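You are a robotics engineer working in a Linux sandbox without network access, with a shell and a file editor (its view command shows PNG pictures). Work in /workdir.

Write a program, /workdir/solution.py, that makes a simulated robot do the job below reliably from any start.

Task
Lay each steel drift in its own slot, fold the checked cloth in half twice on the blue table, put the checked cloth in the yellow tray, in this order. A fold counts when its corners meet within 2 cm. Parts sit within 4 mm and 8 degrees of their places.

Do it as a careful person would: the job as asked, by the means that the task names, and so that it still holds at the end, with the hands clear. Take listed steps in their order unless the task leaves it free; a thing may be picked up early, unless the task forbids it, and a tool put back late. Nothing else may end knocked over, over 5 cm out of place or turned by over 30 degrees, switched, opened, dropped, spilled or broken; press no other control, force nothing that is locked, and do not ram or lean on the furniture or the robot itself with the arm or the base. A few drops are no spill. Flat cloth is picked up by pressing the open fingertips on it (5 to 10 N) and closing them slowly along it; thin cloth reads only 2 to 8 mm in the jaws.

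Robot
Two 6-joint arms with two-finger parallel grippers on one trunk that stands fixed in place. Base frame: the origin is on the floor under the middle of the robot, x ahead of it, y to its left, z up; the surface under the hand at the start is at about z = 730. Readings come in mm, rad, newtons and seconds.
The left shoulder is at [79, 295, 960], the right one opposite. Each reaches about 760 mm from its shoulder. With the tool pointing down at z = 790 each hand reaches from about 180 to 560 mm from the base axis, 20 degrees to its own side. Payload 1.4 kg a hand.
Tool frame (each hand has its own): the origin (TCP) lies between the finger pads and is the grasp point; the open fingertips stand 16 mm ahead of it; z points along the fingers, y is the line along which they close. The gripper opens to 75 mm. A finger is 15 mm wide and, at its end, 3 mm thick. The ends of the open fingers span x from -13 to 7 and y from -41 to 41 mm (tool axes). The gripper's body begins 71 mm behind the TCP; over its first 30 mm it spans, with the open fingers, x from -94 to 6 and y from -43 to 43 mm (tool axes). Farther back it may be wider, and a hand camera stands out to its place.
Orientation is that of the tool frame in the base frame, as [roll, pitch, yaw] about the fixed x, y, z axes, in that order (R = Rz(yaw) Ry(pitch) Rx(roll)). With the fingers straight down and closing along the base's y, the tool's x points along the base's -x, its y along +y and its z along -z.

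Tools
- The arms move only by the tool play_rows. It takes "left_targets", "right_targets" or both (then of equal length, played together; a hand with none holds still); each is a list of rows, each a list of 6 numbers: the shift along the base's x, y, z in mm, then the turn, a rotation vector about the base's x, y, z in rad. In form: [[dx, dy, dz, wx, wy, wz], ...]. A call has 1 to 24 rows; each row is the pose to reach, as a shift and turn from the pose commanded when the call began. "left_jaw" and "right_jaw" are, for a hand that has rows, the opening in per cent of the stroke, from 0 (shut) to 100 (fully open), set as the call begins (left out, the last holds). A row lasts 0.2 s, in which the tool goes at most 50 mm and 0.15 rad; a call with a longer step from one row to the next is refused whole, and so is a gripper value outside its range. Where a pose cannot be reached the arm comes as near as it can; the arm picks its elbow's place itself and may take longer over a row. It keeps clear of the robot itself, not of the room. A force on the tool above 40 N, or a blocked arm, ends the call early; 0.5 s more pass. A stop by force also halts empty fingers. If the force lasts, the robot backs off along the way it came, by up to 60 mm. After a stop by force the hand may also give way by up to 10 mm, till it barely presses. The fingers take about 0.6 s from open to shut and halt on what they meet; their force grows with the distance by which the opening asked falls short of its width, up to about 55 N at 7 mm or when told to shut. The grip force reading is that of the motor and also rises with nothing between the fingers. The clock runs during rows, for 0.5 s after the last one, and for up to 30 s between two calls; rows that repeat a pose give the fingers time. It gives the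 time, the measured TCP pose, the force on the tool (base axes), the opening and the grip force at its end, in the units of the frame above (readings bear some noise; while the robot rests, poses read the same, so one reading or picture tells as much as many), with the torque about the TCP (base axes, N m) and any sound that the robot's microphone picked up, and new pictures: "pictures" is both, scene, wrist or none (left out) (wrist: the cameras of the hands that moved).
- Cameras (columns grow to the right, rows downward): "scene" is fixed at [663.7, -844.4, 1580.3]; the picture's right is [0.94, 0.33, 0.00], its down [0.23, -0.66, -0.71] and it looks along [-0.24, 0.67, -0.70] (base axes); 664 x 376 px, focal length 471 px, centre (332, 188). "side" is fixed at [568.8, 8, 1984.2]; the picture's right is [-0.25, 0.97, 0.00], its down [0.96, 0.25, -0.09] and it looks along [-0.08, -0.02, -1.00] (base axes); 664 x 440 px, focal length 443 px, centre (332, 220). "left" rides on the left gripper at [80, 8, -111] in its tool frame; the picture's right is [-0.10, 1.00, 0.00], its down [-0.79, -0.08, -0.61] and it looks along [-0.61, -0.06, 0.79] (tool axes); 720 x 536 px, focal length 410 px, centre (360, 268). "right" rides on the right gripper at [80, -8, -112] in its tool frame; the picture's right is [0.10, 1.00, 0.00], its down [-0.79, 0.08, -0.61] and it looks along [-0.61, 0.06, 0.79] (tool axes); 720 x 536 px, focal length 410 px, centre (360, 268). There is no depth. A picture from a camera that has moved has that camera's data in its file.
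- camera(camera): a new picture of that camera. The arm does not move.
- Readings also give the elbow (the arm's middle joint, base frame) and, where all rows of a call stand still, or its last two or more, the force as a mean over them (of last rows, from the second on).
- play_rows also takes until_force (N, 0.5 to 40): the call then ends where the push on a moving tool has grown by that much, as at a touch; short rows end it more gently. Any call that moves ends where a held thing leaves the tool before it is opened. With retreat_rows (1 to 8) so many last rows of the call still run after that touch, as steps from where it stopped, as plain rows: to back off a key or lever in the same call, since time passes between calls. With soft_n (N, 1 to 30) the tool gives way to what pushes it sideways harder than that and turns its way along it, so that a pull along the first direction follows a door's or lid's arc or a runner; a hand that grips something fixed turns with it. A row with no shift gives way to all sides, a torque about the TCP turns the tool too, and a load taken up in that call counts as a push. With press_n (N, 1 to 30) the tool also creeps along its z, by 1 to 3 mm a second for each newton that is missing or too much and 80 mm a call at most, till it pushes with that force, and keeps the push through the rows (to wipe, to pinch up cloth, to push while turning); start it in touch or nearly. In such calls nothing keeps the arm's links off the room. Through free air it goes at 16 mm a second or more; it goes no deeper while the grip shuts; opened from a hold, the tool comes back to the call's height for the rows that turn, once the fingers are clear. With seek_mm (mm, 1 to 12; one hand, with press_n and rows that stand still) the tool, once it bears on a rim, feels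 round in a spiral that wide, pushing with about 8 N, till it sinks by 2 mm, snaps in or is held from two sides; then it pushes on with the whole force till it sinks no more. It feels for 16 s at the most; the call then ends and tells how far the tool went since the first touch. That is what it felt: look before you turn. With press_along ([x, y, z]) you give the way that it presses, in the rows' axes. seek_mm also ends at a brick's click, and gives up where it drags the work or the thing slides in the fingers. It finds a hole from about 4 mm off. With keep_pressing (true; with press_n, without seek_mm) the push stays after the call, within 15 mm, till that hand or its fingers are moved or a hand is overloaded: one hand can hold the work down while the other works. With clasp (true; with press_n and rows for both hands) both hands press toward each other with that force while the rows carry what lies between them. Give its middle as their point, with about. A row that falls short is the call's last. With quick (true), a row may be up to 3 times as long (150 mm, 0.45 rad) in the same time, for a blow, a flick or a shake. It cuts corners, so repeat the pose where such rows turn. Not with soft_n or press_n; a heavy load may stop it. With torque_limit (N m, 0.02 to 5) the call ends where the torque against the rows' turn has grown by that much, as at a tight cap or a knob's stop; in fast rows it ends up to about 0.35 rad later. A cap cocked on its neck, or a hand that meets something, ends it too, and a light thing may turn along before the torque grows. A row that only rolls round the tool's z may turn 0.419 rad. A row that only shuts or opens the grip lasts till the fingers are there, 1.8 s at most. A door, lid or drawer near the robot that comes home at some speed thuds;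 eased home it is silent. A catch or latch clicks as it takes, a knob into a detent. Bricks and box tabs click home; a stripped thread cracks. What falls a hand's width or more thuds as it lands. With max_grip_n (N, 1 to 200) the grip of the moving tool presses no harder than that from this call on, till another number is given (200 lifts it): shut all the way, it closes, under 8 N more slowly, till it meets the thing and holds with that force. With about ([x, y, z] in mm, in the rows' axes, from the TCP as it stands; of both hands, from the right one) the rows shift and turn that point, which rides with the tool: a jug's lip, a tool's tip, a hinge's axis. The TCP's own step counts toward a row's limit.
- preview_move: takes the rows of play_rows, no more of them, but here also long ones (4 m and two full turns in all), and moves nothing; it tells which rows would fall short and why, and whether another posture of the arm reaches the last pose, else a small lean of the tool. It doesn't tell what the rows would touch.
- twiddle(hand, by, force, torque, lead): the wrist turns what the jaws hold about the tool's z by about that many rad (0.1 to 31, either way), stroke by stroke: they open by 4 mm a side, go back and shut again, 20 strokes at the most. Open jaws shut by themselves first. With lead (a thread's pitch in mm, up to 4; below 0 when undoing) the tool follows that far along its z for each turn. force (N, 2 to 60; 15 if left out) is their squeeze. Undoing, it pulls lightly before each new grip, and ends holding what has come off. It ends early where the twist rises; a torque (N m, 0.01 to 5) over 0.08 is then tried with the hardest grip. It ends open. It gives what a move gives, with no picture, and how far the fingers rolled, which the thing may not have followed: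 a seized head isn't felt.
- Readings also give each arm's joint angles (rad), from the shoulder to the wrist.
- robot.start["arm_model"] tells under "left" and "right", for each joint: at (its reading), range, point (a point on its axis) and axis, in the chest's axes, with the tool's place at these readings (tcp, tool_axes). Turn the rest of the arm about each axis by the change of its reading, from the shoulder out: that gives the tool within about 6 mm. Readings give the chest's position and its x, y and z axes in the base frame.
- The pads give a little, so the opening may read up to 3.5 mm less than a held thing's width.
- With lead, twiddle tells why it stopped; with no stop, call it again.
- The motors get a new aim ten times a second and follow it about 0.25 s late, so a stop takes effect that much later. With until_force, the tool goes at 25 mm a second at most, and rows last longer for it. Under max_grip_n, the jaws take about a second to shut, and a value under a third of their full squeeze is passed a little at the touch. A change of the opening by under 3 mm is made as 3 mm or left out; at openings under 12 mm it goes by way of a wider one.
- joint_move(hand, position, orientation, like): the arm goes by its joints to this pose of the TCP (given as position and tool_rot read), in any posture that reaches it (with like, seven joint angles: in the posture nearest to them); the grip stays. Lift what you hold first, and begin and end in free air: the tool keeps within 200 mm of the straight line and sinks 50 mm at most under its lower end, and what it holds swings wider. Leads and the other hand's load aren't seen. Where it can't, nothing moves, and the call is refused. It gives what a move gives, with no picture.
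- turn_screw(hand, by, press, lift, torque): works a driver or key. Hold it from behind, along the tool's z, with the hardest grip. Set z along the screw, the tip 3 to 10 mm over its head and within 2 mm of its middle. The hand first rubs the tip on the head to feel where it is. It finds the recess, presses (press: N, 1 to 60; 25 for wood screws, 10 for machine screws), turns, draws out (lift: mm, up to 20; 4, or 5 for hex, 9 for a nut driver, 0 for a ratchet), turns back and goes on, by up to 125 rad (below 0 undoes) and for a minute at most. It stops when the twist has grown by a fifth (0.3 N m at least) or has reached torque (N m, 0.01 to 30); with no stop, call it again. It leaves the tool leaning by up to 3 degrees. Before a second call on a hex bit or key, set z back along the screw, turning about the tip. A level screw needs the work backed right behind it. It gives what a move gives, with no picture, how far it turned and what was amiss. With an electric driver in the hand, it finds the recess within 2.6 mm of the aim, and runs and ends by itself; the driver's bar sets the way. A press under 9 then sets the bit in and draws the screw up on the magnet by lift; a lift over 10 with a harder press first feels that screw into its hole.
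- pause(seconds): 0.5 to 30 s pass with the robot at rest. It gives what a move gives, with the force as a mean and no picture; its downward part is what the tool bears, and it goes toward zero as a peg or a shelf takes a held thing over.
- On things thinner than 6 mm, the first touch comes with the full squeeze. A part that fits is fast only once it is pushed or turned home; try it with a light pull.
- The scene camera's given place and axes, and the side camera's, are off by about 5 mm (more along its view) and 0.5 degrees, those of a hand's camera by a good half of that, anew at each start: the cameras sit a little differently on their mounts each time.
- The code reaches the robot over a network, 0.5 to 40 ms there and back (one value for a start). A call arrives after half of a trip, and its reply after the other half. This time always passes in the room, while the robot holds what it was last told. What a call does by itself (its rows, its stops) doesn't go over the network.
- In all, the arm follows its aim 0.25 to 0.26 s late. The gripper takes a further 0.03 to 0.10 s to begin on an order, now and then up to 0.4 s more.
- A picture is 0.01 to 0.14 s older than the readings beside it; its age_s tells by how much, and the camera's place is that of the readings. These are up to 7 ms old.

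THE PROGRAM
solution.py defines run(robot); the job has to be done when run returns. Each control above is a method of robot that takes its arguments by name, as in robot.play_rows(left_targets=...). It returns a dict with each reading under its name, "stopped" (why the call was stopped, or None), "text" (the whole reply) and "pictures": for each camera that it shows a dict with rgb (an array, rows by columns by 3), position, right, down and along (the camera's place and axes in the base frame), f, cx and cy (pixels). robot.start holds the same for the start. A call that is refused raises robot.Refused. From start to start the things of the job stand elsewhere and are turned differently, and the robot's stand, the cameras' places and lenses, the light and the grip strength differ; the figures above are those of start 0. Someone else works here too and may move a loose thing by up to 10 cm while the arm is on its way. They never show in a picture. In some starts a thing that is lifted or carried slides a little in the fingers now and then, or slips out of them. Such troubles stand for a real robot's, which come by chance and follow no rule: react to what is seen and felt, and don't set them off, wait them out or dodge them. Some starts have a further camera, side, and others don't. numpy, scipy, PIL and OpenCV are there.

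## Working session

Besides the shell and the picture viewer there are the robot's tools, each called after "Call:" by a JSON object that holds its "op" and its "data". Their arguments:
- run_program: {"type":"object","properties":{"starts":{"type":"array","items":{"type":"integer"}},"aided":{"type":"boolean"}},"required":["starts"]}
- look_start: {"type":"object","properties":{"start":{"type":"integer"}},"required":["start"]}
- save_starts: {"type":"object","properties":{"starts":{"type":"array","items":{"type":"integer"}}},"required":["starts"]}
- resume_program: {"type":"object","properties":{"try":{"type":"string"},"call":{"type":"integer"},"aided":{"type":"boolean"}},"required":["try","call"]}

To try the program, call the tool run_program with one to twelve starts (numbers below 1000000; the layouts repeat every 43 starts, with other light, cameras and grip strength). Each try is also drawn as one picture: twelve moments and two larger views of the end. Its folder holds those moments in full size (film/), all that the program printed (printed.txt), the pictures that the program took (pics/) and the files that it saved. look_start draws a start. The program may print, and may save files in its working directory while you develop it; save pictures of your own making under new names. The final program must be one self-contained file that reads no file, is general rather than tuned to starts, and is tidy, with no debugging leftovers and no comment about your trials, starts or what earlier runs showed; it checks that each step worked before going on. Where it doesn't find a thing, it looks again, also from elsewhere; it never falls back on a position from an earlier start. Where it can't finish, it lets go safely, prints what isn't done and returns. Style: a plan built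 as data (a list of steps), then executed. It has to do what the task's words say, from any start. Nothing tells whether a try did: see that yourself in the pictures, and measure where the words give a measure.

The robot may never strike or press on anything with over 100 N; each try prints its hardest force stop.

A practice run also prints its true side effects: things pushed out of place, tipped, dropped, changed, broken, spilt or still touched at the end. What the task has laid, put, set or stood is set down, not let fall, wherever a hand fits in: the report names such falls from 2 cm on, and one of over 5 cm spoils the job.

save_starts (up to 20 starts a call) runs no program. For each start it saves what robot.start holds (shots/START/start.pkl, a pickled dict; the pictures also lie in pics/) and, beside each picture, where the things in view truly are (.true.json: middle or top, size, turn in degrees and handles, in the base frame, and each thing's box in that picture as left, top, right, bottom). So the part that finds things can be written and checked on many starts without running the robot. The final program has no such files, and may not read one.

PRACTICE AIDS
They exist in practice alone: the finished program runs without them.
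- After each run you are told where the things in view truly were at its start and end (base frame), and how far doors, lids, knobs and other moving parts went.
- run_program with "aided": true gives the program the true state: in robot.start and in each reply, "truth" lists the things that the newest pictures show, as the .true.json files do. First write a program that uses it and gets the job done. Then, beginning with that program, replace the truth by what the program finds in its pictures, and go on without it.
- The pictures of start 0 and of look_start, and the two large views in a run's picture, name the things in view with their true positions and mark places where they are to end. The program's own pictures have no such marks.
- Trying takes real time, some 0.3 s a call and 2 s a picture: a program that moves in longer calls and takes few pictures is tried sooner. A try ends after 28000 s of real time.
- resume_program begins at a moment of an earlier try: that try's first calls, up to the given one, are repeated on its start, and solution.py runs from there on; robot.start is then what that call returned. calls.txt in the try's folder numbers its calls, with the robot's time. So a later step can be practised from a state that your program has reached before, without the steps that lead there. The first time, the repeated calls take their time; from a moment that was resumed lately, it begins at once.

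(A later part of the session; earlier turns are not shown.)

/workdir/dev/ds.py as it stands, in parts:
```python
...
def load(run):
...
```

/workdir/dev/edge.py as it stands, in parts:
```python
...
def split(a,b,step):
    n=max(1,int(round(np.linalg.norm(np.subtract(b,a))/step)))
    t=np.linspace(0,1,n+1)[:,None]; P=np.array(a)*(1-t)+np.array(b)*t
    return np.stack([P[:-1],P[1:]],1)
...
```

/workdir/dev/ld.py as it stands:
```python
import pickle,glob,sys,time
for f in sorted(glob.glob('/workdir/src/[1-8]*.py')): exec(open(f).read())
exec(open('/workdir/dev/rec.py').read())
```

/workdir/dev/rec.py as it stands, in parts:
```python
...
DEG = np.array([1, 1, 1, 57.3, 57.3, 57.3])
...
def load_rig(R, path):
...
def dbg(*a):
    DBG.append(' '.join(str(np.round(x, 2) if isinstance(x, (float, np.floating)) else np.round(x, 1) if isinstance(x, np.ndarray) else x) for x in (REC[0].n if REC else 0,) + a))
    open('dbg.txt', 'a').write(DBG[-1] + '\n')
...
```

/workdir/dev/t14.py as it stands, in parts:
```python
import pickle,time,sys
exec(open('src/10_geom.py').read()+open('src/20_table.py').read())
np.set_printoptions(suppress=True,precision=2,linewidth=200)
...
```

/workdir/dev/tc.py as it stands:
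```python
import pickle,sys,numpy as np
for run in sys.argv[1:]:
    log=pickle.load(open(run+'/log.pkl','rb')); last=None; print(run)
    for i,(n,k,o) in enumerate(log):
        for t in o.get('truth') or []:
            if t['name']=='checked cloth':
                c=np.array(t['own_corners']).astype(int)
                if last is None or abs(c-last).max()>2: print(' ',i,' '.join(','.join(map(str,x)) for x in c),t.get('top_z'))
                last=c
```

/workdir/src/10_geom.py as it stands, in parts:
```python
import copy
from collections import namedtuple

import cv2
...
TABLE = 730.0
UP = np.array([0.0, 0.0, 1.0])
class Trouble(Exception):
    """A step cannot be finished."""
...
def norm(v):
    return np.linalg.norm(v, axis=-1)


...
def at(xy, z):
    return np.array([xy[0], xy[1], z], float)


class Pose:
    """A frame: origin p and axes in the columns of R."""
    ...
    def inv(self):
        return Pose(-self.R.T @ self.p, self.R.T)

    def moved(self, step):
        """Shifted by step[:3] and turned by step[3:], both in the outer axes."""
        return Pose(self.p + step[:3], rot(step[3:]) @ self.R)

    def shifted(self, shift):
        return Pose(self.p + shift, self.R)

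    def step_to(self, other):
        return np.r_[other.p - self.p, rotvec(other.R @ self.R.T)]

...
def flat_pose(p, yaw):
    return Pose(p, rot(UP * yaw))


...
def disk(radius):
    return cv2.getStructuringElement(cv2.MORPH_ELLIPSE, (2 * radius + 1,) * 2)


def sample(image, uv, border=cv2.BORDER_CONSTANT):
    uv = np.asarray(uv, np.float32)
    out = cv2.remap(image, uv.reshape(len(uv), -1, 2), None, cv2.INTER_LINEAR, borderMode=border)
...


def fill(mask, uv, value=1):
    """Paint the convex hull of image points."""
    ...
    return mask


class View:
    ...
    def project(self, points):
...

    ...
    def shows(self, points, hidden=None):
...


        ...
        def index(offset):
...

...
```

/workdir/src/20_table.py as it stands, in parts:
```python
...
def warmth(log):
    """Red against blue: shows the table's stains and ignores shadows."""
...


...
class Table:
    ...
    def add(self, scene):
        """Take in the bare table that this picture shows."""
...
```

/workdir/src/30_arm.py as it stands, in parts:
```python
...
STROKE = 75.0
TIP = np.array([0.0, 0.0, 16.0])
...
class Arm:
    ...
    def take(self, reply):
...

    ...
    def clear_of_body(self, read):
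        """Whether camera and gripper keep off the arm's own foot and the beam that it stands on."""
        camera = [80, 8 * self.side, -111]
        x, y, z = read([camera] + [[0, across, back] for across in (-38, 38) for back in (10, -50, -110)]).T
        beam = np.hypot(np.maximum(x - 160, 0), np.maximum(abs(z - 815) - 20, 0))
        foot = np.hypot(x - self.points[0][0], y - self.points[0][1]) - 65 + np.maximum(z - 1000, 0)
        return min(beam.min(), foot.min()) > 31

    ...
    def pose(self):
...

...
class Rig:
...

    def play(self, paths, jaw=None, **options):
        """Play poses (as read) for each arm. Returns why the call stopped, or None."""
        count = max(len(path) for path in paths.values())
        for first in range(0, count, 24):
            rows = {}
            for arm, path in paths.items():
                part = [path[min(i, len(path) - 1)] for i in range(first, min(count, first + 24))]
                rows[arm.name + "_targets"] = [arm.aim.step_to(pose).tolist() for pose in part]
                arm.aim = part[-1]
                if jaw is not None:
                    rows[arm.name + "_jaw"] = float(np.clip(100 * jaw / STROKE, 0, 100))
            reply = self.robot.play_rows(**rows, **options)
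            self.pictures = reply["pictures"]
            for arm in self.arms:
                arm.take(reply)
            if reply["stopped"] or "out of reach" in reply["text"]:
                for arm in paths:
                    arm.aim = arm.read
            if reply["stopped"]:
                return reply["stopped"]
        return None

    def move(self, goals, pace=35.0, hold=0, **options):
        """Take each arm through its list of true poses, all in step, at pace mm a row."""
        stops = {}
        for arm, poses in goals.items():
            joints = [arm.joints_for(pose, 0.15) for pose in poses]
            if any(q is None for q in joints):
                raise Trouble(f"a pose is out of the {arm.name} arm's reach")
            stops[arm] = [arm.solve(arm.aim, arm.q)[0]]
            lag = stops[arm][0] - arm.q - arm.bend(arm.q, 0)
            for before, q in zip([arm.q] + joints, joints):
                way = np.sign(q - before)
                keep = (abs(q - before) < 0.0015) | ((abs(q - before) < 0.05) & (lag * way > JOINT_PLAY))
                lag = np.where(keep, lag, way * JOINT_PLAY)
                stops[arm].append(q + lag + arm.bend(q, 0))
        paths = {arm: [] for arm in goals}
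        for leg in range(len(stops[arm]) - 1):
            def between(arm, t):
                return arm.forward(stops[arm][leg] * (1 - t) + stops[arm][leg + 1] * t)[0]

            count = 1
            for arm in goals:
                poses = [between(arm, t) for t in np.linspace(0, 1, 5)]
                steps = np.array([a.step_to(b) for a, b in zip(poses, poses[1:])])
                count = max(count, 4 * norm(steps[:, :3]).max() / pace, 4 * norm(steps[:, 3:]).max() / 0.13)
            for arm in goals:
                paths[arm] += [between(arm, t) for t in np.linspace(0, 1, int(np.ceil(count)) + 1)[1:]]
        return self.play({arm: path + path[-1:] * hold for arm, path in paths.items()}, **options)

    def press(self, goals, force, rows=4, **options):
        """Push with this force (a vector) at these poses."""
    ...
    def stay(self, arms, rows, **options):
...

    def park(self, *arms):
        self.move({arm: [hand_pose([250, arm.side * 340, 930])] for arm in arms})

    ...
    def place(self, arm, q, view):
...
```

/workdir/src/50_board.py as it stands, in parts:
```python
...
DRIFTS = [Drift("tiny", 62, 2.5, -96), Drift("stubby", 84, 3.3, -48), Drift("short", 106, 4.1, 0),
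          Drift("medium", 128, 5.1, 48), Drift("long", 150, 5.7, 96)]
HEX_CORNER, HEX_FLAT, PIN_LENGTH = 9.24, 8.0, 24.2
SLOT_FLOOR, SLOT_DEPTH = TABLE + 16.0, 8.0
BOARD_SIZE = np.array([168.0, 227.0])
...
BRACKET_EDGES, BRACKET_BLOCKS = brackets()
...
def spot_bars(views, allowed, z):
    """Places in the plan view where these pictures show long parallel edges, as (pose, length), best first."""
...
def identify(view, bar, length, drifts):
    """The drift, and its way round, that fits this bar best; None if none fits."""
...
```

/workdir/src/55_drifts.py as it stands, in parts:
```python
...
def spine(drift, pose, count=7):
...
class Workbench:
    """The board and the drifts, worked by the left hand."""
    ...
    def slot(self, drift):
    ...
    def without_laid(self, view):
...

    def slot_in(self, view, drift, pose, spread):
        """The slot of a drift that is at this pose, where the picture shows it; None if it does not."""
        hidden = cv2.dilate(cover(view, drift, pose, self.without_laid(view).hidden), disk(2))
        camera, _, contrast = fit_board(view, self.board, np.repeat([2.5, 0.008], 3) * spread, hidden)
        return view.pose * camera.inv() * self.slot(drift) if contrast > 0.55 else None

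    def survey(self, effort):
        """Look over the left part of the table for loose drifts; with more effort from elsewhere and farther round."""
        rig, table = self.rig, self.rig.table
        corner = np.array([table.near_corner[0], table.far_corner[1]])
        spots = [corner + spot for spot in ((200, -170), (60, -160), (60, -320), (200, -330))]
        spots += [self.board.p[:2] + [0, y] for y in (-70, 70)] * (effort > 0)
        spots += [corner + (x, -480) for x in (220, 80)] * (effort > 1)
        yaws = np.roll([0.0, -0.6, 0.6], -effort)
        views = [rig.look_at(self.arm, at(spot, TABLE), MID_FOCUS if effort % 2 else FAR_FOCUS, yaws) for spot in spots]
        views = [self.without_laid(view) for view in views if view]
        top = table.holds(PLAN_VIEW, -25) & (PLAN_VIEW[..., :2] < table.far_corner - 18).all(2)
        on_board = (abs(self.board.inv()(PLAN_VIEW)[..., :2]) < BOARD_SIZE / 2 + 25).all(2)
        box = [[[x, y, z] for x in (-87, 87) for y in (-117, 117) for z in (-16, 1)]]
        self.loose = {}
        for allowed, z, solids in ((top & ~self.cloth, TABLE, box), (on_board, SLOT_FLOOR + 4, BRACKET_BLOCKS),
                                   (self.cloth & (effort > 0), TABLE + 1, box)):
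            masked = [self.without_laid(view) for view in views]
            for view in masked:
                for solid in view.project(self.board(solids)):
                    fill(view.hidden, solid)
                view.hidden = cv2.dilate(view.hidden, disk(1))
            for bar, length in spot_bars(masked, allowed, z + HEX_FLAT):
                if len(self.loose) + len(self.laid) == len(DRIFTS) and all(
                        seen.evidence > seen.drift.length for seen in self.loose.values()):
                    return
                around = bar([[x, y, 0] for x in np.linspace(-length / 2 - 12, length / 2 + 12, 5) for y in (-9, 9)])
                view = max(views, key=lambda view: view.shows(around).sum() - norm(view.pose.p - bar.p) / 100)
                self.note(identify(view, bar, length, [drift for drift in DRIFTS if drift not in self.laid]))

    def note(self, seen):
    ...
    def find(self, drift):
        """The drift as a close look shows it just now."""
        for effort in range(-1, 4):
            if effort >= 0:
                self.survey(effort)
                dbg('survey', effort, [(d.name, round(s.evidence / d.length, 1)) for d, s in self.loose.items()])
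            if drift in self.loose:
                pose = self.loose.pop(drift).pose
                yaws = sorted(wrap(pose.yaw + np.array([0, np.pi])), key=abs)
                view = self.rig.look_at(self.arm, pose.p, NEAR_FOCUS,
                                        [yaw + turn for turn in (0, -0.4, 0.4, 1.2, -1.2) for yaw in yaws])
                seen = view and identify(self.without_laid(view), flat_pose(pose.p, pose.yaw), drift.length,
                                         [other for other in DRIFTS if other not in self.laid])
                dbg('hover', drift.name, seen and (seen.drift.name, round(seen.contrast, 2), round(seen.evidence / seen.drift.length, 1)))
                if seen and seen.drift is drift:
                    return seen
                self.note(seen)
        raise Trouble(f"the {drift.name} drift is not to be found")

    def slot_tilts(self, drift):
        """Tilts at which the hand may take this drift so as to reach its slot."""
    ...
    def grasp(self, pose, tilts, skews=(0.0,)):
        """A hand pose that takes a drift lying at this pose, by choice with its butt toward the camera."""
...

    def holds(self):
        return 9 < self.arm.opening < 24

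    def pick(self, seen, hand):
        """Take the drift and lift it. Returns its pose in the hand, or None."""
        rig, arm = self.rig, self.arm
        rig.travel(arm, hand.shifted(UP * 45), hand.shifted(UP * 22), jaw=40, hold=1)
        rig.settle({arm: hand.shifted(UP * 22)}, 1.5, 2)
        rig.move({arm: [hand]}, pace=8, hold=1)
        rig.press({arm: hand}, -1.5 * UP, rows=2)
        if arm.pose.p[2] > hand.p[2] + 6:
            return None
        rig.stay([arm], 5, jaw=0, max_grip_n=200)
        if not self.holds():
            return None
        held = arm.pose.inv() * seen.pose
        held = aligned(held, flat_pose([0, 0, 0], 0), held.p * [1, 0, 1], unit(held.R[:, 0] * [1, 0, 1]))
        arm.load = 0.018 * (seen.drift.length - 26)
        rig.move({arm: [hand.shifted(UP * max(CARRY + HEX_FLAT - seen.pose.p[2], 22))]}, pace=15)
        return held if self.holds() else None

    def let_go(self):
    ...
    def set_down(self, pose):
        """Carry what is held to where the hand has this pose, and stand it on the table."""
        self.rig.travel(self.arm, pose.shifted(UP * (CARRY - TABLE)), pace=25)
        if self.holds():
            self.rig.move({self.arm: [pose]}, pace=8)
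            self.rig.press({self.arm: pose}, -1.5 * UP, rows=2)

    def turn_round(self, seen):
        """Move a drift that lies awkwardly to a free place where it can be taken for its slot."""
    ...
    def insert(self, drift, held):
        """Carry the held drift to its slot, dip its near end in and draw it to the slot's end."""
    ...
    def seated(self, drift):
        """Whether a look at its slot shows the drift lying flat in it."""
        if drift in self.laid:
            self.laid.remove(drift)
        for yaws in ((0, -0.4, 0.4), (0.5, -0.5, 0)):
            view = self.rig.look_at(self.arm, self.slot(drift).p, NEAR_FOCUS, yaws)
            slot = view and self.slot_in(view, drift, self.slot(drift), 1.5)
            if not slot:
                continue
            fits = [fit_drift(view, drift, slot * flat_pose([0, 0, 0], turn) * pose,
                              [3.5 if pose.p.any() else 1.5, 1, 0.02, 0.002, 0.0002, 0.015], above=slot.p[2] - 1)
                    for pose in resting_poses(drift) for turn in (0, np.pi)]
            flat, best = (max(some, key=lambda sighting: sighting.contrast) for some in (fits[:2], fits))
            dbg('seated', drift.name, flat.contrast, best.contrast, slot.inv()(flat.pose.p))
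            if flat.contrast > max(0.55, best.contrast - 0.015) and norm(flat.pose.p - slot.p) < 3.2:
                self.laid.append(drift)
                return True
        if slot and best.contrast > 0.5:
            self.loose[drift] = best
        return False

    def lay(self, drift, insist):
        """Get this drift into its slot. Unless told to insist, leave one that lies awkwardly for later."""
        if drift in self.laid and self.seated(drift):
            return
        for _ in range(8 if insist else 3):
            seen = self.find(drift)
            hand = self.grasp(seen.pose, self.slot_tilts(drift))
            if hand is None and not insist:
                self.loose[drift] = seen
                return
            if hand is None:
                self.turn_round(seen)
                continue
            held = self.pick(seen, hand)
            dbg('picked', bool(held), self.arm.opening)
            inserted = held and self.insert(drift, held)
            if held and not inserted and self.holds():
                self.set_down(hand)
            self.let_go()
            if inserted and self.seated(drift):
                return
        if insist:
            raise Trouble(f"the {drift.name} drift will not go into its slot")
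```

View /workdir/dev/m1.png

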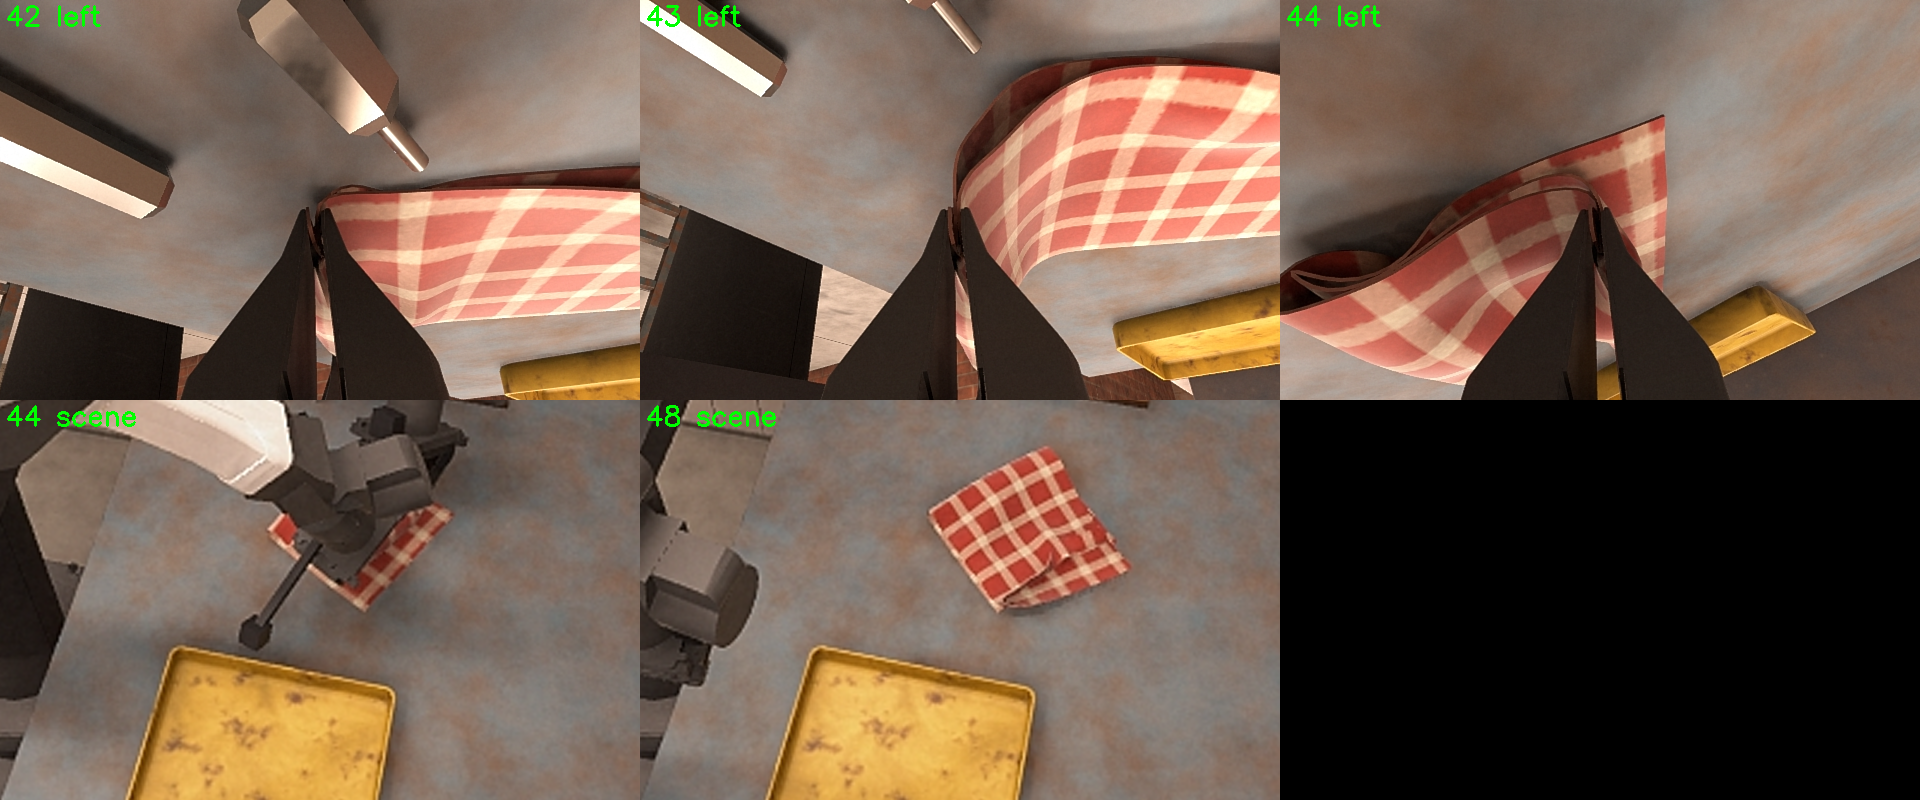

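```bash
cd /workdir && tail -n 22 dev/e12.py | cut -c1-260; for r in runs/017_* runs/016_*; do echo $r; cat $r/printed.txt | cut -c1-160; done; python3 dev/tc.py runs/017_*
```

```text
    rig = Rig(R); calibrate(rig); dump_rig(rig); L, Rr = rig.arms; W = 55; HALF = 132
    def truth(tag):
        c = np.array(R.truth['checked cloth']['own_corners']); print(R.n, tag, (c - c[0])[1:, :2].astype(int).tolist(), R.truth['checked cloth'].get('top_z'), int(norm(c[:, None] - c).max()), L.opening, Rr.opening)
    def play(rows, **o): rig.move({a: [r[a] for r in rows] for a in rig.arms}, **o)
    C = four_corners(outline_of(cloth_mask(rig.table, rig.scene())))
    t0 = heading(C[1] - C[0] + C[2] - C[3]); M = C.mean(0)
    def row(M, t, s, h, lean): return {a: fit(a, at(M + s * way(t) + a.side * HALF * way(t + np.pi / 2), 731 + h), t - np.pi / 2, .1, t, lean) for a in rig.arms}
    pinch(rig, row(M, t0, 0, 0, 0), W)
    N = np.array([450, 15]); t = np.radians(60)
    play([row(M, t0, 0, 80, 0), row(M, t0, 0, 170, 0.2), row(N, (t + t0) / 2, 40, 170, .4), row(N, t, 115, 170, .5)], pace=15, hold=3)
    play([row(N, t, s, h, l) for s, h, l in [(105, 135, .5), (65, 120, .5), (-5, 60, .5), (-60, 14, .45), (-80, 12, .45)]], pace=15)
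    rig.stay(rig.arms, 4, jaw=20)
    play([row(N, t, -103, 22, .35), row(N, t, -90, 120, 0)], pace=15); rig.park(*rig.arms); sc = rig.scene(); truth('fold1'); dump_rig(rig, 'rig2.pkl')
    C = four_corners(outline_of(cloth_mask(rig.table, sc))); M = C.mean(0); d = [C[1] - C[0] + C[2] - C[3], C[3] - C[0] + C[2] - C[1]]
    t0 = wrap(heading(max(d, key=norm)), np.pi)
    def row(M, t, s, h, lean): return {a: fit(a, at(M + s * way(t) + a.side * HALF2 * way(t + np.pi / 2), 732 + h), t - a.side * np.pi / 2, T2, t, lean) for a in rig.arms}
    pinch(rig, row(M, t0, 0, 0, 0), W2, F2); rig.stay(rig.arms, 1, pictures='both'); truth('pinched')
    N = np.array([440, -20]); t = 0
    play([row(M, t0, 0, 80, 0.1), row(M, t0, 0, 170, 0.3), row(N, t, 115, 170, .5)], pace=15, hold=3, pictures='both')
    play([row(N, t, s, h, l) for s, h, l in [(105, 135, .5), (65, 120, .5), (-5, 60, .5), (-60, 16, .45), (-80, 14, .45)]], pace=15, pictures='both'); truth('down')
    rig.stay(rig.arms, 4, jaw=24)
    play([row(N, t, -103, 24, .35), row(N, t, -90, 120, 0)], pace=15); rig.park(*rig.arms); sc = rig.scene(); truth('fold2'); dump_rig(rig, 'rig3.pkl')
runs/017_start3
variant 0
  REACH 32
  REACH 34
36 fold1 [[269, -172], [271, -167], [3, 3]] 739.0 319 19.8 19.8
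43 pinched [[231, -138], [216, -106], [14, -1]] 761.0 269 3.7 2.8
46 down [[4, -3], [-18, 17], [-30, 7]] 773.0 35 3.7 2.5
50 fold2 [[4, -3], [-17, 17], [-30, 7]] 767.0 35 23.6 23.6
runs/017_start46
variant 1
  REACH 29
  REACH 31
33 fold1 [[278, -142], [283, -142], [30, 34]] 751.0 316 19.8 19.8
40 pinched [[242, -115], [245, -116], [26, 34]] 755.0 271 3.0 2.5
43 down [[81, -4], [46, 49], [12, 64]] 769.0 96 2.8 2.5
47 fold2 [[81, -4], [40, 53], [13, 63]] 767.0 95 23.8 24.5
runs/017_start50
variant 3
  REACH 29
  REACH 31
33 fold1 [[262, -170], [265, -166], [3, -2]] 764.0 313 19.9 19.9
40 pinched [[228, -146], [230, -144], [1, 1]] 758.0 271 2.7 3.9
43 down [[37, 26], [-5, 96], [-36, 61]] 767.0 96 2.7 3.5
47 fold2 [[36, 26], [-6, 97], [-36, 61]] 765.0 97 23.8 23.8
runs/017_start7
variant 2
  REACH 32
  REACH 34
36 fold1 [[267, -163], [271, -162], [7, 2]] 758.0 316 20.3 20.3
43 pinched [[223, -144], [225, -144], [10, -1]] 762.0 267 12.6 0.0
46 down [[199, -150], [84, -58], [69, -135]] 767.0 249 12.2 0.0
50 fold2 [[199, -150], [84, -58], [70, -135]] 766.0 249 24.5 24.1
runs/016_start21
variant 1
36 fold1 [[28, -317], [32, -318], [4, -1]] 733.0 319 19.8
42 pinched [[22, -286], [25, -286], [3, 0]] 760.0 287 3.6
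46 long [[5, 18], [-2, 18], [-12, -25]] 768.0 46 3.5
48 short [[2, 16], [-5, 26], [-22, -21]] 770.0 49 3.5
50 fast [[4, 11], [-9, 31], [-19, -27]] 768.0 58 3.6
53 lean [[4, 17], [-13, 47], [-23, -23]] 774.0 70 3.5
57 fold2 [[4, 18], [-13, 48], [-23, -23]] 776.0 71 29.5
runs/016_start27
variant 2
36 fold1 [[51, -315], [54, -314], [-32, -9]] 765.0 319 19.8
43 pinched [[47, -264], [50, -262], [-23, -10]] 772.0 268 7.7
47 long [[1, 8], [-36, 37], [-109, -53]] 787.0 125 3.5
49 short [[4, 12], [-36, 48], [-110, -50]] 789.0 129 3.5
51 fast [[2, 5], [-39, 43], [-108, -53]] 786.0 124 3.5
54 lean [[2, 0], [-41, 36], [-103, -80]] 788.0 132 3.5
58 fold2 [[2, 0], [-40, 37], [-104, -80]] 769.0 133 29.6
runs/016_start3
variant 0
36 fold1 [[40, -316], [44, -317], [3, 0]] 736.0 320 19.8
43 pinched [[62, -284], [65, -285], [3, 0]] 764.0 292 6.2
47 long [[4, 0], [-2, 8], [-90, 2]] 780.0 94 4.0
49 short [[5, -3], [-2, 0], [-109, -33]] 784.0 117 4.0
51 fast [[4, -7], [-5, -5], [-100, -16]] 780.0 104 4.0
54 lean [[3, -7], [-9, -3], [-91, -12]] 782.0 94 4.0
58 fold2 [[3, -7], [-5, 0], [-90, -12]] 764.0 93 30.1
runs/016_start7
variant 3
35 fold1 [[18, -317], [20, -320], [3, -2]] 735.0 320 20.3
40 pinched [[29, -275], [32, -277], [8, -14]] 774.0 278 7.7
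Traceback (most recent call last):
  File "solution.py", line 762, in run
    try: go(R)
         ~~^^^
  File "solution.py", line 786, in go
    rig.move({a: [tips_at(at(M, 731 + h), heading(ex), T2) for h in (80, 190)]}, pace=15)
    ~~~~~~~~^^^^^^^^^^^^^^^^^^^^^^^^^^^^^^^^^^^^^^^^^^^^^^^^^^^^^^^^^^^^^^^^^^^^^^^^^^^^^
  File "solution.py", line 554, in move
    raise Trouble(f"a pose is out of the {arm.name} arm's reach")
<run_path>.Trouble: a pose is out of the right arm's reach
runs/017_start3
  0 257,101,731 307,-211,731 617,-162,731 568,150,731 740.0
  29 277,108,731 328,-208,731 594,-166,731 546,150,731 750.0
  30 376,168,761 568,-80,762 590,-66,767 392,178,767 918.0
  31 358,192,759 632,38,761 649,62,770 370,208,766 915.0
  32 343,167,731 613,-3,731 616,2,732 346,170,732 762.0
  42 366,153,731 597,15,731 582,47,731 380,152,732 761.0
  44 522,64,751 533,57,751 529,76,772 525,76,772 921.0
  45 536,55,752 541,49,753 535,67,774 532,67,775 921.0
  46 485,62,731 489,59,731 467,79,731 455,69,731 773.0
  47 487,61,731 491,58,731 470,78,731 457,68,731 768.0
runs/017_start46
  0 257,101,731 307,-211,731 617,-162,731 568,150,731 740.0
  26 275,106,731 328,-207,731 597,-163,731 543,151,731 751.0
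  27 388,166,761 575,-86,761 587,-81,766 404,175,766 918.0
  28 367,189,760 643,41,763 652,47,774 380,210,766 916.0
  29 336,127,731 617,-8,731 622,-9,733 359,164,738 762.0
  30 338,132,731 617,-8,731 623,-8,733 367,166,731 751.0
  39 360,123,731 602,8,731 605,7,733 386,157,737 755.0
  41 502,9,731 549,4,731 544,39,757 532,55,753 921.0
  42 519,0,731 569,-5,731 559,38,761 543,53,759 919.0
  43 450,3,731 531,-1,731 496,52,731 462,67,731 769.0
  45 450,3,731 531,-1,731 490,56,731 463,66,731 767.0
runs/017_start50
  0 283,110,731 303,-205,731 616,-186,731 598,129,731 740.0
  26 309,119,731 330,-200,731 601,-184,731 583,134,731 751.0
  27 431,186,764 560,-103,761 587,-91,767 434,186,770 918.0
  28 387,224,764 646,41,764 666,66,775 392,223,771 916.0
  29 361,169,752 625,0,731 628,3,733 364,167,764 764.0
  37 363,170,750 625,4,731 628,7,733 366,168,764 764.0
  39 384,163,738 612,17,731 614,19,733 385,164,741 758.0
  41 494,-14,731 547,-2,737 563,52,774 521,54,731 921.0
  42 517,-30,731 569,-14,736 568,49,779 544,48,732 921.0
  43 486,-38,731 523,-12,764 481,58,738 450,23,731 767.0
runs/017_start7
  0 283,110,731 303,-205,731 616,-186,731 598,129,731 740.0
  29 302,114,731 328,-204,731 594,-188,731 577,131,731 751.0
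  30 409,163,759 569,-108,762 591,-103,770 423,162,763 918.0
  31 372,188,759 648,34,758 655,36,771 389,206,767 914.0
  32 361,154,757 628,-6,731 633,-5,733 365,157,758 760.0
  35 362,158,753 629,-5,731 633,-4,733 369,160,758 758.0
  42 382,146,731 605,2,731 607,2,733 392,145,733 762.0
  44 384,159,731 606,34,731 555,79,759 537,78,771 911.0
  45 415,151,731 615,43,731 568,68,763 549,62,773 915.0
  46 404,162,731 603,12,731 488,104,760 473,27,753 767.0
```

```bash
cd /workdir && cat > dev/t30.py <<'E'
exec(open('dev/ld.py').read())
import re
for run in sys.argv[1:]:
    log=pickle.load(open(run+'/log.pkl','rb')); print(run)
    rd=lambda o,a:Pose(o[a+'_position'],Rotation.from_euler('xyz',o[a+'_tool_rot']).as_matrix())
    aim={a:rd(log[0][2],a) for a in('left','right')}; show=0
    for i,(n,k,o) in enumerate(log):
        if n!='play_rows': continue
        for a in aim:
            if a+'_targets' in k: aim[a]=aim[a].moved(np.array(k[a+'_targets'][-1]))
        m=re.findall(r'.*out of reach.*',o['text'])
        if m or o['stopped']: show=4; print(i,len(k.get('left_targets',k.get('right_targets'))),[x[:5]+x[60:170] for x in m],o['stopped'])
        if show: show-=1; print('   ',i,[np.round(rd(o,a).step_to(aim[a])*DEG).astype(int).tolist() for a in aim])
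E
python3 dev/t30.py runs/018_start3 runs/024_start32 runs/024_start37 | cut -c1-260
```

```text
runs/018_start3
32 20 ["left w 18 (row 18: the arm would meet the robot's body; short by 5.0 mm and 0.0 rad)"] None
    32 [[-12, -23, -2, -6, 3, 0], [-8, -18, 4, 1, -1, 0]]
    33 [[-12, -21, -1, -6, 3, 0], [-8, -18, 5, 1, -1, 0]]
34 12 ["left w 1 (row 1: the arm would meet the robot's body; short by 12.0 mm and 0.035 rad)"] None
    34 [[-24, -46, 111, -29, 15, -1], [-17, -29, 108, -21, 12, 1]]
    35 [[-27, -44, 113, -33, -2, 1], [-21, -29, 102, -25, 1, 3]]
    37 [[-27, -46, 109, 15, 28, -13], [-21, -28, 98, -13, -19, -8]]
    38 [[-27, -45, 109, 14, 27, -13], [-21, -27, 99, -13, -19, -9]]
runs/024_start32
61 5 [] stopped in row 5 (left hand): the force on the tool passed its limit at 40 N (the readings are from after the stop); the commanded pose is now the measured one
    61 [[-1, 1, -5, 0, 0, 0], [2, -2, 0, 0, 0, 0]]
    62 [[-3, 1, -10, 0, 0, 0], [2, -2, 0, 0, 0, 0]]
    63 [[-5, 3, -10, 0, 1, 0], [2, -2, 0, 0, 0, 0]]
    64 [[5, 0, 1, 0, -1, 0], [2, -2, 0, 0, 0, 0]]
149 17 [] stopped in row 4 (left hand): the held thing left the tool; the commanded pose is now the measured one
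    149 [[170, -129, -1, 0, -8, 0], [2, -2, 0, 0, 0, 0]]
    150 [[170, -129, -1, 0, -8, 0], [2, -2, 0, 0, 0, 0]]
    151 [[170, -129, -1, 0, -8, 0], [2, -2, 0, 0, 0, 0]]
    152 [[174, -130, 6, 0, -9, 0], [2, -2, 0, 0, 0, 0]]
208 7 [] stopped in row 7 (left hand): the force on the tool passed its limit at 40 N (the readings are from after the stop); the commanded pose is now the measured one
    208 [[170, -129, -6, 0, -8, 0], [3, -2, 0, 0, 0, 0]]
    209 [[165, -130, -12, 0, -7, 0], [3, -2, 0, 0, 0, 0]]
    210 [[170, -130, -6, 0, -8, -1], [3, -2, 0, 0, 0, 0]]
    211 [[169, -130, -6, 0, -8, 0], [3, -2, 0, 0, 0, 0]]
runs/024_start37
59 24 ["left w 21 (row 21: the arm would meet the robot's body; short by 3.0 mm and 0.105 rad)"] None
    59 [[4, -10, 1, -1, 7, 28], [1, 0, -1, 0, 0, 0]]
```

```bash
cd /workdir && grep -n "picked False" -B1 runs/024_start20/dbg.txt | head -8; grep -n "picked False" -B1 runs/024_start3/dbg.txt | head -14; cat > dev/t31.py <<'E'
import pickle,sys,numpy as np
log=pickle.load(open(sys.argv[1]+'/log.pkl','rb')); a=sys.argv[4] if len(sys.argv)>4 else 'left'
for i in range(int(sys.argv[2]),int(sys.argv[3])+1):
    n,k,o=log[i]
    if a+'_position' in o: print(i,len(k.get(a+'_targets',[])),o[a+'_position'],np.round(o[a+'_tool_rot'],2).tolist(),o[a+'_ft_force'],o[a+'_gripper_width'],list(o['pictures']))
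E
python3 - <<'E'
import json
for s in (20,3):
    for x in json.load(open(f'/workdir/shots/{s}/pics/000_scene.true.json')):
        if 'drift' in x['name'] and 'centre' in x: print(s,x['name'],x['centre'],x.get('yaw'))
E
```

```text
5-48 hover long ('long', np.float32(0.58), np.float64(1.3))
6:53 picked False 4.0
--
8-66 hover long ('long', np.float32(0.47), np.float64(1.1))
9:71 picked False 0.0
--
11-84 hover long ('long', np.float32(0.56), np.float64(1.3))
12:88 picked False 4.0
3-36 hover long ('long', np.float32(0.58), np.float64(1.3))
4:40 picked False 3.7
--
6-53 hover long ('long', np.float32(0.57), np.float64(1.3))
7:59 picked False 3.7
--
9-72 hover long ('long', np.float32(0.57), np.float64(1.3))
10:76 picked False 3.7
--
20-126 hover stubby ('stubby', np.float32(0.54), np.float64(1.1))
21:129 picked False 39.7Traceback (most recent call last):
  File "<stdin>", line 4, in <module>
TypeError: string indices must be integers, not 'str'
```

```bash
cd /workdir && python3 dev/t31.py runs/024_start3 35 41; python3 dev/t31.py runs/024_start20 47 54; tail -5 runs/024_start20/dbg.txt; python3 - <<'E'
import json
for s in (20,3):
    t=json.load(open(f'/workdir/shots/{s}/pics/000_scene.true.json'))
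    t=t if isinstance(t,list) else [v for v in t.values() if isinstance(v,list)][0]
    for x in t:
        if 'drift' in x['name'] and 'centre' in x: print(s,x['name'],x['centre'],x.get('yaw'))
E
```

```text
35 10 [524.5, 401.2, 847.4] [-3.12, 0.14, -3.12] [-4.4, -1.2, -0.1] 75.0 []
36 1 [524.5, 401.1, 848.0] [-3.12, 0.14, -3.12] [-2.9, -0.3, -0.5] 75.0 ['left']
37 4 [565.8, 403.9, 793.3] [-3.12, 0.28, -3.13] [0.5, 0.4, 1.4] 40.0 []
38 4 [564.6, 404.4, 772.7] [-3.12, 0.28, -3.13] [-0.5, 0.2, 0.4] 40.0 []
39 3 [561.4, 404.2, 766.2] [-3.12, 0.27, -3.13] [-1.4, 0.2, 1.3] 40.0 []
40 5 [561.4, 402.4, 766.2] [-3.11, 0.27, -3.13] [-0.8, -0.5, 1.4] 3.7 []
41 2 [561.8, 401.9, 766.8] [-3.11, 0.27, -3.13] [-1.5, -0.2, -0.1] 3.7 []
47 6 [524.7, 452.9, 843.4] [-3.09, 0.2, -3.03] [4.2, 1.8, -0.2] 74.9 []
48 1 [524.6, 452.6, 843.0] [-3.09, 0.2, -3.03] [1.4, 0.8, 0.2] 74.9 ['left']
49 4 [551.6, 454.1, 789.4] [-3.09, 0.23, -3.07] [-2.4, -1.0, 0.1] 40.0 []
50 2 [554.0, 452.4, 790.0] [-3.1, 0.24, -3.08] [0.0, 0.4, -0.9] 40.0 []
51 6 [554.9, 450.2, 769.4] [-3.09, 0.24, -3.08] [0.0, 0.3, 0.9] 40.0 []
52 3 [552.3, 452.4, 763.7] [-3.09, 0.23, -3.08] [1.9, 0.1, 2.1] 40.0 []
53 5 [550.6, 450.2, 764.0] [-3.08, 0.22, -3.07] [-1.8, -0.3, 1.6] 4.0 []
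54 2 [550.8, 449.8, 764.4] [-3.08, 0.22, -3.08] [0.2, -1.0, -0.1] 4.0 []
354 hover tiny ('tiny', np.float32(0.66), np.float64(1.6))
359 picked False 39.6
370 survey 0 [('tiny', np.float64(1.2))]
372 hover tiny ('tiny', np.float32(0.66), np.float64(1.6))
376 picked False 39.6
20 long drift [435.0, 348.0, 738.0] -90.0
20 medium drift [336.0, 382.0, 738.0] -89.0
20 short drift [396.0, 190.0, 738.0] 171.0
20 stubby drift [479.0, 509.0, 738.0] 40.0
20 tiny drift [482.0, 251.0, 738.0] 84.0
3 long drift [367.0, 248.0, 738.0] 93.0
3 medium drift [320.0, 302.0, 738.0] -84.0
3 short drift [415.0, 275.0, 738.0] -85.0
3 stubby drift [533.0, 467.0, 738.0] -60.0
3 tiny drift [438.0, 168.0, 738.0] -88.0
```

```bash
cd /workdir && python3 - <<'E'
import re
p='src/30_arm.py'; s=open(p).read()
a=s.index('    def play(self'); b=s.index('    def move(self')
s=s[:a]+'''    def play(self, paths, jaw=None, **options):
        """Play poses (as read) for each arm, leaving out any that it falls short of. Returns why it stopped, or None."""
        count = max(len(path) for path in paths.values())
        queue = [{arm: path[min(i, len(path) - 1)] for arm, path in paths.items()} for i in range(count)]
        while queue:
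            steps = {arm: arm.aim.step_to(pose) for arm, pose in queue[0].items()}
            parts = int(max(max(norm(step[:3]) / 48, norm(step[3:]) / 0.145) for step in steps.values())) + 1
            rows = [{arm: arm.aim.moved(step * k / parts) for arm, step in steps.items()} for k in range(1, parts)]
            bridge = len(rows)
            rows = (rows + queue)[:24]
            call = {}
            for arm in paths:
                call[arm.name + "_targets"] = [arm.aim.step_to(row[arm]).tolist() for row in rows]
                arm.aim = rows[-1][arm]
                if jaw is not None:
                    call[arm.name + "_jaw"] = float(np.clip(100 * jaw / STROKE, 0, 100))
            reply = self.robot.play_rows(**call, **options)
            self.pictures = reply["pictures"]
            short = re.search(r"out of reach.*?row (\\d+)", reply["text"])
            for arm in self.arms:
                arm.take(reply)
                if arm in paths and (reply["stopped"] or short):
                    arm.aim = arm.read
            if reply["stopped"]:
                return reply["stopped"]
            queue = queue[max((int(short[1]) if short else len(rows)) - bridge, 1):]
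        return None

'''+s[b:]
s=s.replace("return min(beam.min(), foot.min()) > 31","return min(beam.min(), foot.min()) > 34")
open(p,'w').write(s)
p='src/10_geom.py'; s=open(p).read(); s=s.replace("import copy\n","import copy\nimport re\n"); open(p,'w').write(s)

p='src/55_drifts.py'; s=open(p).read()
s=s.replace('''    def slot_in(self''','''    def without_board(self, view, solids=BRACKET_BLOCKS):
        view = self.without_laid(view)
        for solid in view.project(self.board(solids)):
            fill(view.hidden, solid)
        view.hidden = cv2.dilate(view.hidden, disk(1))
        return view

    def recognise(self, view, bar, length):
        """The drift at this bar, judged by those of its edges that the brackets cannot feign."""
        return identify(self.without_board(view), bar, length, [drift for drift in DRIFTS if drift not in self.laid])

    def slot_in(self''')
s=s.replace('''            masked = [self.without_laid(view) for view in views]
            for view in masked:
                for solid in view.project(self.board(solids)):
                    fill(view.hidden, solid)
                view.hidden = cv2.dilate(view.hidden, disk(1))
            for bar, length in spot_bars(masked, allowed, z + HEX_FLAT):''','''            for bar, length in spot_bars([self.without_board(view, solids) for view in views], allowed, z + HEX_FLAT):''')
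s=s.replace("self.note(identify(view, bar, length, [drift for drift in DRIFTS if drift not in self.laid]))","self.note(self.recognise(view, bar, length))")
s=s.replace('''                seen = view and identify(self.without_laid(view), flat_pose(pose.p, pose.yaw), drift.length,
                                         [other for other in DRIFTS if other not in self.laid])''','''                seen = view and self.recognise(view, flat_pose(pose.p, pose.yaw), drift.length)''')
s=s.replace('''    def holds(self):''','''    def room(self, hand):
        """The gap that the lowered fingers leave to the board and to the other drifts."""
        tips = hand([[x, y, TIP[2]] for x in (-12, 0, 12) for y in (-26, -20, 20, 26)])
        gaps = [norm((spine(drift, seen.pose, 25)[:, None] - tips)[..., :2]).min() - HEX_CORNER
                for drift, seen in self.loose.items()]
        if tips[:, 2].min() < SLOT_FLOOR - 3:
            gaps.append((abs(self.board.inv()(tips)[:, :2]) - BOARD_SIZE / 2).max(1).min())
        return min(gaps + [2.5])

    def holds(self):''')
s=s.replace('''    def pick(self, seen, hand):
        """Take the drift and lift it. Returns its pose in the hand, or None."""
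        rig, arm = self.rig, self.arm
''','''    def pick(self, seen, hand):
        """Take the drift and lift it. Returns its pose in the hand, or None."""
        rig, arm, across = self.rig, self.arm, hand.R[:, 1]
        aside = max(np.arange(-15, 16), key=lambda aside: self.room(hand.shifted(across * aside)) - 0.2 * abs(aside))
        hand = hand.shifted(across * aside)
        dbg('aside', aside)
''')
s=s.replace('''        rig.move({arm: [hand]}, pace=8, hold=1)
        rig.press({arm: hand}, -1.5 * UP, rows=2)
        if arm.pose.p[2] > hand.p[2] + 6:
            return None
''','''        rig.move({arm: [hand.shifted(UP * 5)]}, pace=8)
        rig.press({arm: hand}, -1.5 * UP)
        for side in np.array([1, -1]) * (np.sign(aside) or 1):
            if arm.pose.p[2] > hand.p[2] + 6:
                rig.press({arm: hand}, across * side * 5 - UP * 2)
                rig.press({arm: Pose(at(arm.pose.p, hand.p[2]), hand.R)}, -2.5 * UP)
        if arm.pose.p[2] > hand.p[2] + 6:
            return None
''')
s=s.replace('''        rig.move({arm: [hand.shifted(UP * max(''','''        hand = Pose(at(arm.pose.p, hand.p[2]), hand.R)
        rig.move({arm: [hand.shifted(UP * max(''')
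s=s.replace('''            self.rig.move({self.arm: [pose]}, pace=8)
            self.rig.press({self.arm: pose}, -1.5 * UP, rows=2)''','''            self.rig.move({self.arm: [pose.shifted(UP * 5)]}, pace=8)
            self.rig.press({self.arm: pose}, -1.5 * UP)''')
s=s.replace("best.contrast - 0.015","best.contrast - 0.03")
a=s.index('    def lay(self')
s=s[:a]+'''    def attempt(self, drift, insist):
        """One try at getting a drift into its slot. Unless told to insist, one that lies awkwardly is left."""
        seen = self.find(drift)
        hand = self.grasp(seen.pose, self.slot_tilts(drift))
        if hand is None and not insist:
            self.loose[drift] = seen
            return True
        if hand is None:
            self.turn_round(seen)
            return False
        held = self.pick(seen, hand)
        dbg('picked', bool(held), self.arm.opening)
        inserted = held and self.insert(drift, held)
        if held and not inserted and self.holds():
            self.set_down(hand)
        self.let_go()
        return bool(inserted) and self.seated(drift)

    def lay(self, drift, insist):
        if drift in self.laid and self.seated(drift):
            return
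        trouble = Trouble(f"the {drift.name} drift will not go into its slot")
        for _ in range(8 if insist else 2):
            try:
                if self.attempt(drift, insist):
                    return
            except Trouble as error:
                trouble = error
                dbg('trouble', error)
                self.rig.put_down(self.arm)
        if insist:
            raise trouble
'''
open(p,'w').write(s)
p='src/30_arm.py'; s=open(p).read()
s=s.replace('''    def park(self''','''    def put_down(self, arm):
        """Lower whatever this hand holds till it rests, let go and rise."""
        if 1 < arm.opening < 25:
            depth = max(arm.pose(TIP)[2] - TABLE - 2, 1)
            self.play({arm: [arm.aim.shifted(-UP * down) for down in np.linspace(0, depth, int(depth / 10) + 2)[1:]]},
                      until_force=12)
            arm.load = 0.0
            self.stay([arm], 4, jaw=35)
            self.play({arm: [arm.aim.shifted(UP * rise) for rise in (15, 35, 60)]})

    def park(self''')
open(p,'w').write(s)
E
cat > dev/t32.py <<'E'
exec(open('dev/ld.py').read())
import json
for run,i in (('runs/024_start3',36),('runs/024_start3',53),('runs/024_start20',48)):
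    log=pickle.load(open(run+'/log.pkl','rb')); rig=load_rig(None,run+'/rig.pkl'); arm=rig.left; arm.take(log[i][2]); view=rig.place(arm,arm.q,arm.view(log[i][2]['pictures']['left']))
    l=open(run+'/dbg.txt').readline(); v=np.array(re.findall(r'[-\d.]+',l.split('board')[1]),float); B=Workbench(rig); B.board=flat_pose(v[:3],v[3])
    bar=B.slot(DRIFTS[-1])
    for s in (identify(view,bar,150,DRIFTS),B.recognise(view,bar,150)): print(run,i,s and (s.drift.name,s.contrast,s.evidence/s.drift.length))
# a drift truly in its slot
run='runs/024_start0'; log=pickle.load(open(run+'/log.pkl','rb')); rig=load_rig(None,run+'/rig2.pkl'); arm=rig.left
L=open(run+'/dbg.txt').readlines(); v=np.array(re.findall(r'[-\d.]+',L[0].split('board')[1]),float); B=Workbench(rig); B.board=flat_pose(v[:3],v[3])
for l in [l for l in L if 'seated' in l][:5]:
    i=int(l.split()[0]); d=[d for d in DRIFTS if d.name==l.split()[2]][0]; arm.take(log[i][2]); view=rig.place(arm,arm.q,arm.view(log[i][2]['pictures']['left']))
    print([s and (s.drift.name,round(float(s.contrast),2),round(s.evidence/s.drift.length,2)) for s in (identify(view,B.slot(d),d.length,DRIFTS),B.recognise(view,B.slot(d),d.length))],d.name)
E
python3 dev/t32.py
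```

```text
runs/024_start3 36 ('long', np.float32(0.5074553), np.float64(0.9606028744233154))
runs/024_start3 36 ('long', np.float32(0.5753832), np.float64(0.8264672661691995))
runs/024_start3 53 ('long', np.float32(0.48417115), np.float64(0.9938519816385085))
runs/024_start3 53 ('medium', np.float32(0.55932397), np.float64(0.838252587808079))
runs/024_start20 48 ('long', np.float32(0.49856377), np.float64(1.2436447144186353))
runs/024_start20 48 ('long', np.float32(0.59341365), np.float64(1.2002012124671444))
[('long', 0.63, np.float64(1.67)), ('medium', 0.62, np.float64(1.34))] long
[('long', 0.57, np.float64(1.51)), ('medium', 0.74, np.float64(1.06))] medium
[('short', 0.68, np.float64(1.68)), ('medium', 0.59, np.float64(0.74))] short
[('medium', 0.52, np.float64(1.24)), ('stubby', 0.67, np.float64(0.86))] stubby
[('tiny', 0.7, np.float64(1.83)), ('tiny', 0.75, np.float64(1.23))] tiny
```

```bash
cd /workdir && cat > dev/t33.py <<'E'
exec(open('dev/ld.py').read())
out={0:[],1:[]}; tiles={0:[],1:[]}
for run in sorted(glob.glob('runs/024_*')):
    log=pickle.load(open(run+'/log.pkl','rb')); rig=load_rig(None,run+'/rig.pkl'); arm=rig.left
    L=open(run+'/dbg.txt').readlines(); v=np.array(re.findall(r'[-\d.]+',L[0].split('board')[1]),float); B=Workbench(rig); B.board=flat_pose(v[:3],v[3])
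    filled=set(); k=0
    for l in L:
        if 'seated' not in l: continue
        k+=1
        if k>5: break
        i=int(l.split()[0]); d=[d for d in DRIFTS if d.name==l.split()[2]][0]; arm.take(log[i][2]); view=rig.place(arm,arm.q,arm.view(log[i][2]['pictures']['left']))
        if float(l.split()[3])>.55: filled.add(d)
        B.laid=[e for e in filled if e is not d]; sl=B.slot_in(view,d,B.slot(d),1.5)
        if not sl: continue
        for e in DRIFTS:
            if abs(e.slot-d.slot)>50: continue
            pts=sl(np.array([[[x,y+e.slot-d.slot,0] for x in np.arange(-13,4.)] for y in np.arange(-16,17.)]))
            if not view.shows(pts).all(): continue
            P=sample(view.log,view.project(pts)); prof=np.median(P,1)
            w=warmth(prof); out[e in filled].append((np.ptp(prof.mean(1)),np.ptp(w),abs(prof[2:]-prof[:-2]).mean(1).max()))
            pts=sl(np.array([[[x,y+e.slot-d.slot,0] for x in np.arange(-30,30.)] for y in np.arange(-20,20.)])); tiles[e in filled].append(sample(np.ascontiguousarray(view.rgb),view.project(pts)))
for k in out: print(k,len(out[k])); print(np.percentile(out[k],[0,5,50,95,100],axis=0).T)
rows=[np.hstack((tiles[k][j::2]+[tiles[k][0]*0]*20)[:20]) for k in(0,1) for j in(0,1)]
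cv2.imwrite('dev/m1.png',np.vstack(rows)[:,:,::-1])
E
python3 dev/t33.py
```

```text
0 23
[[0.17 0.17 0.2  0.34 0.35]
 [0.06 0.07 0.1  0.14 0.36]
 [0.05 0.05 0.06 0.13 0.13]]
1 41
[[0.63 0.69 0.99 1.67 1.86]
 [0.42 0.42 0.5  0.6  0.73]
 [0.43 0.51 0.63 1.02 1.39]]
```

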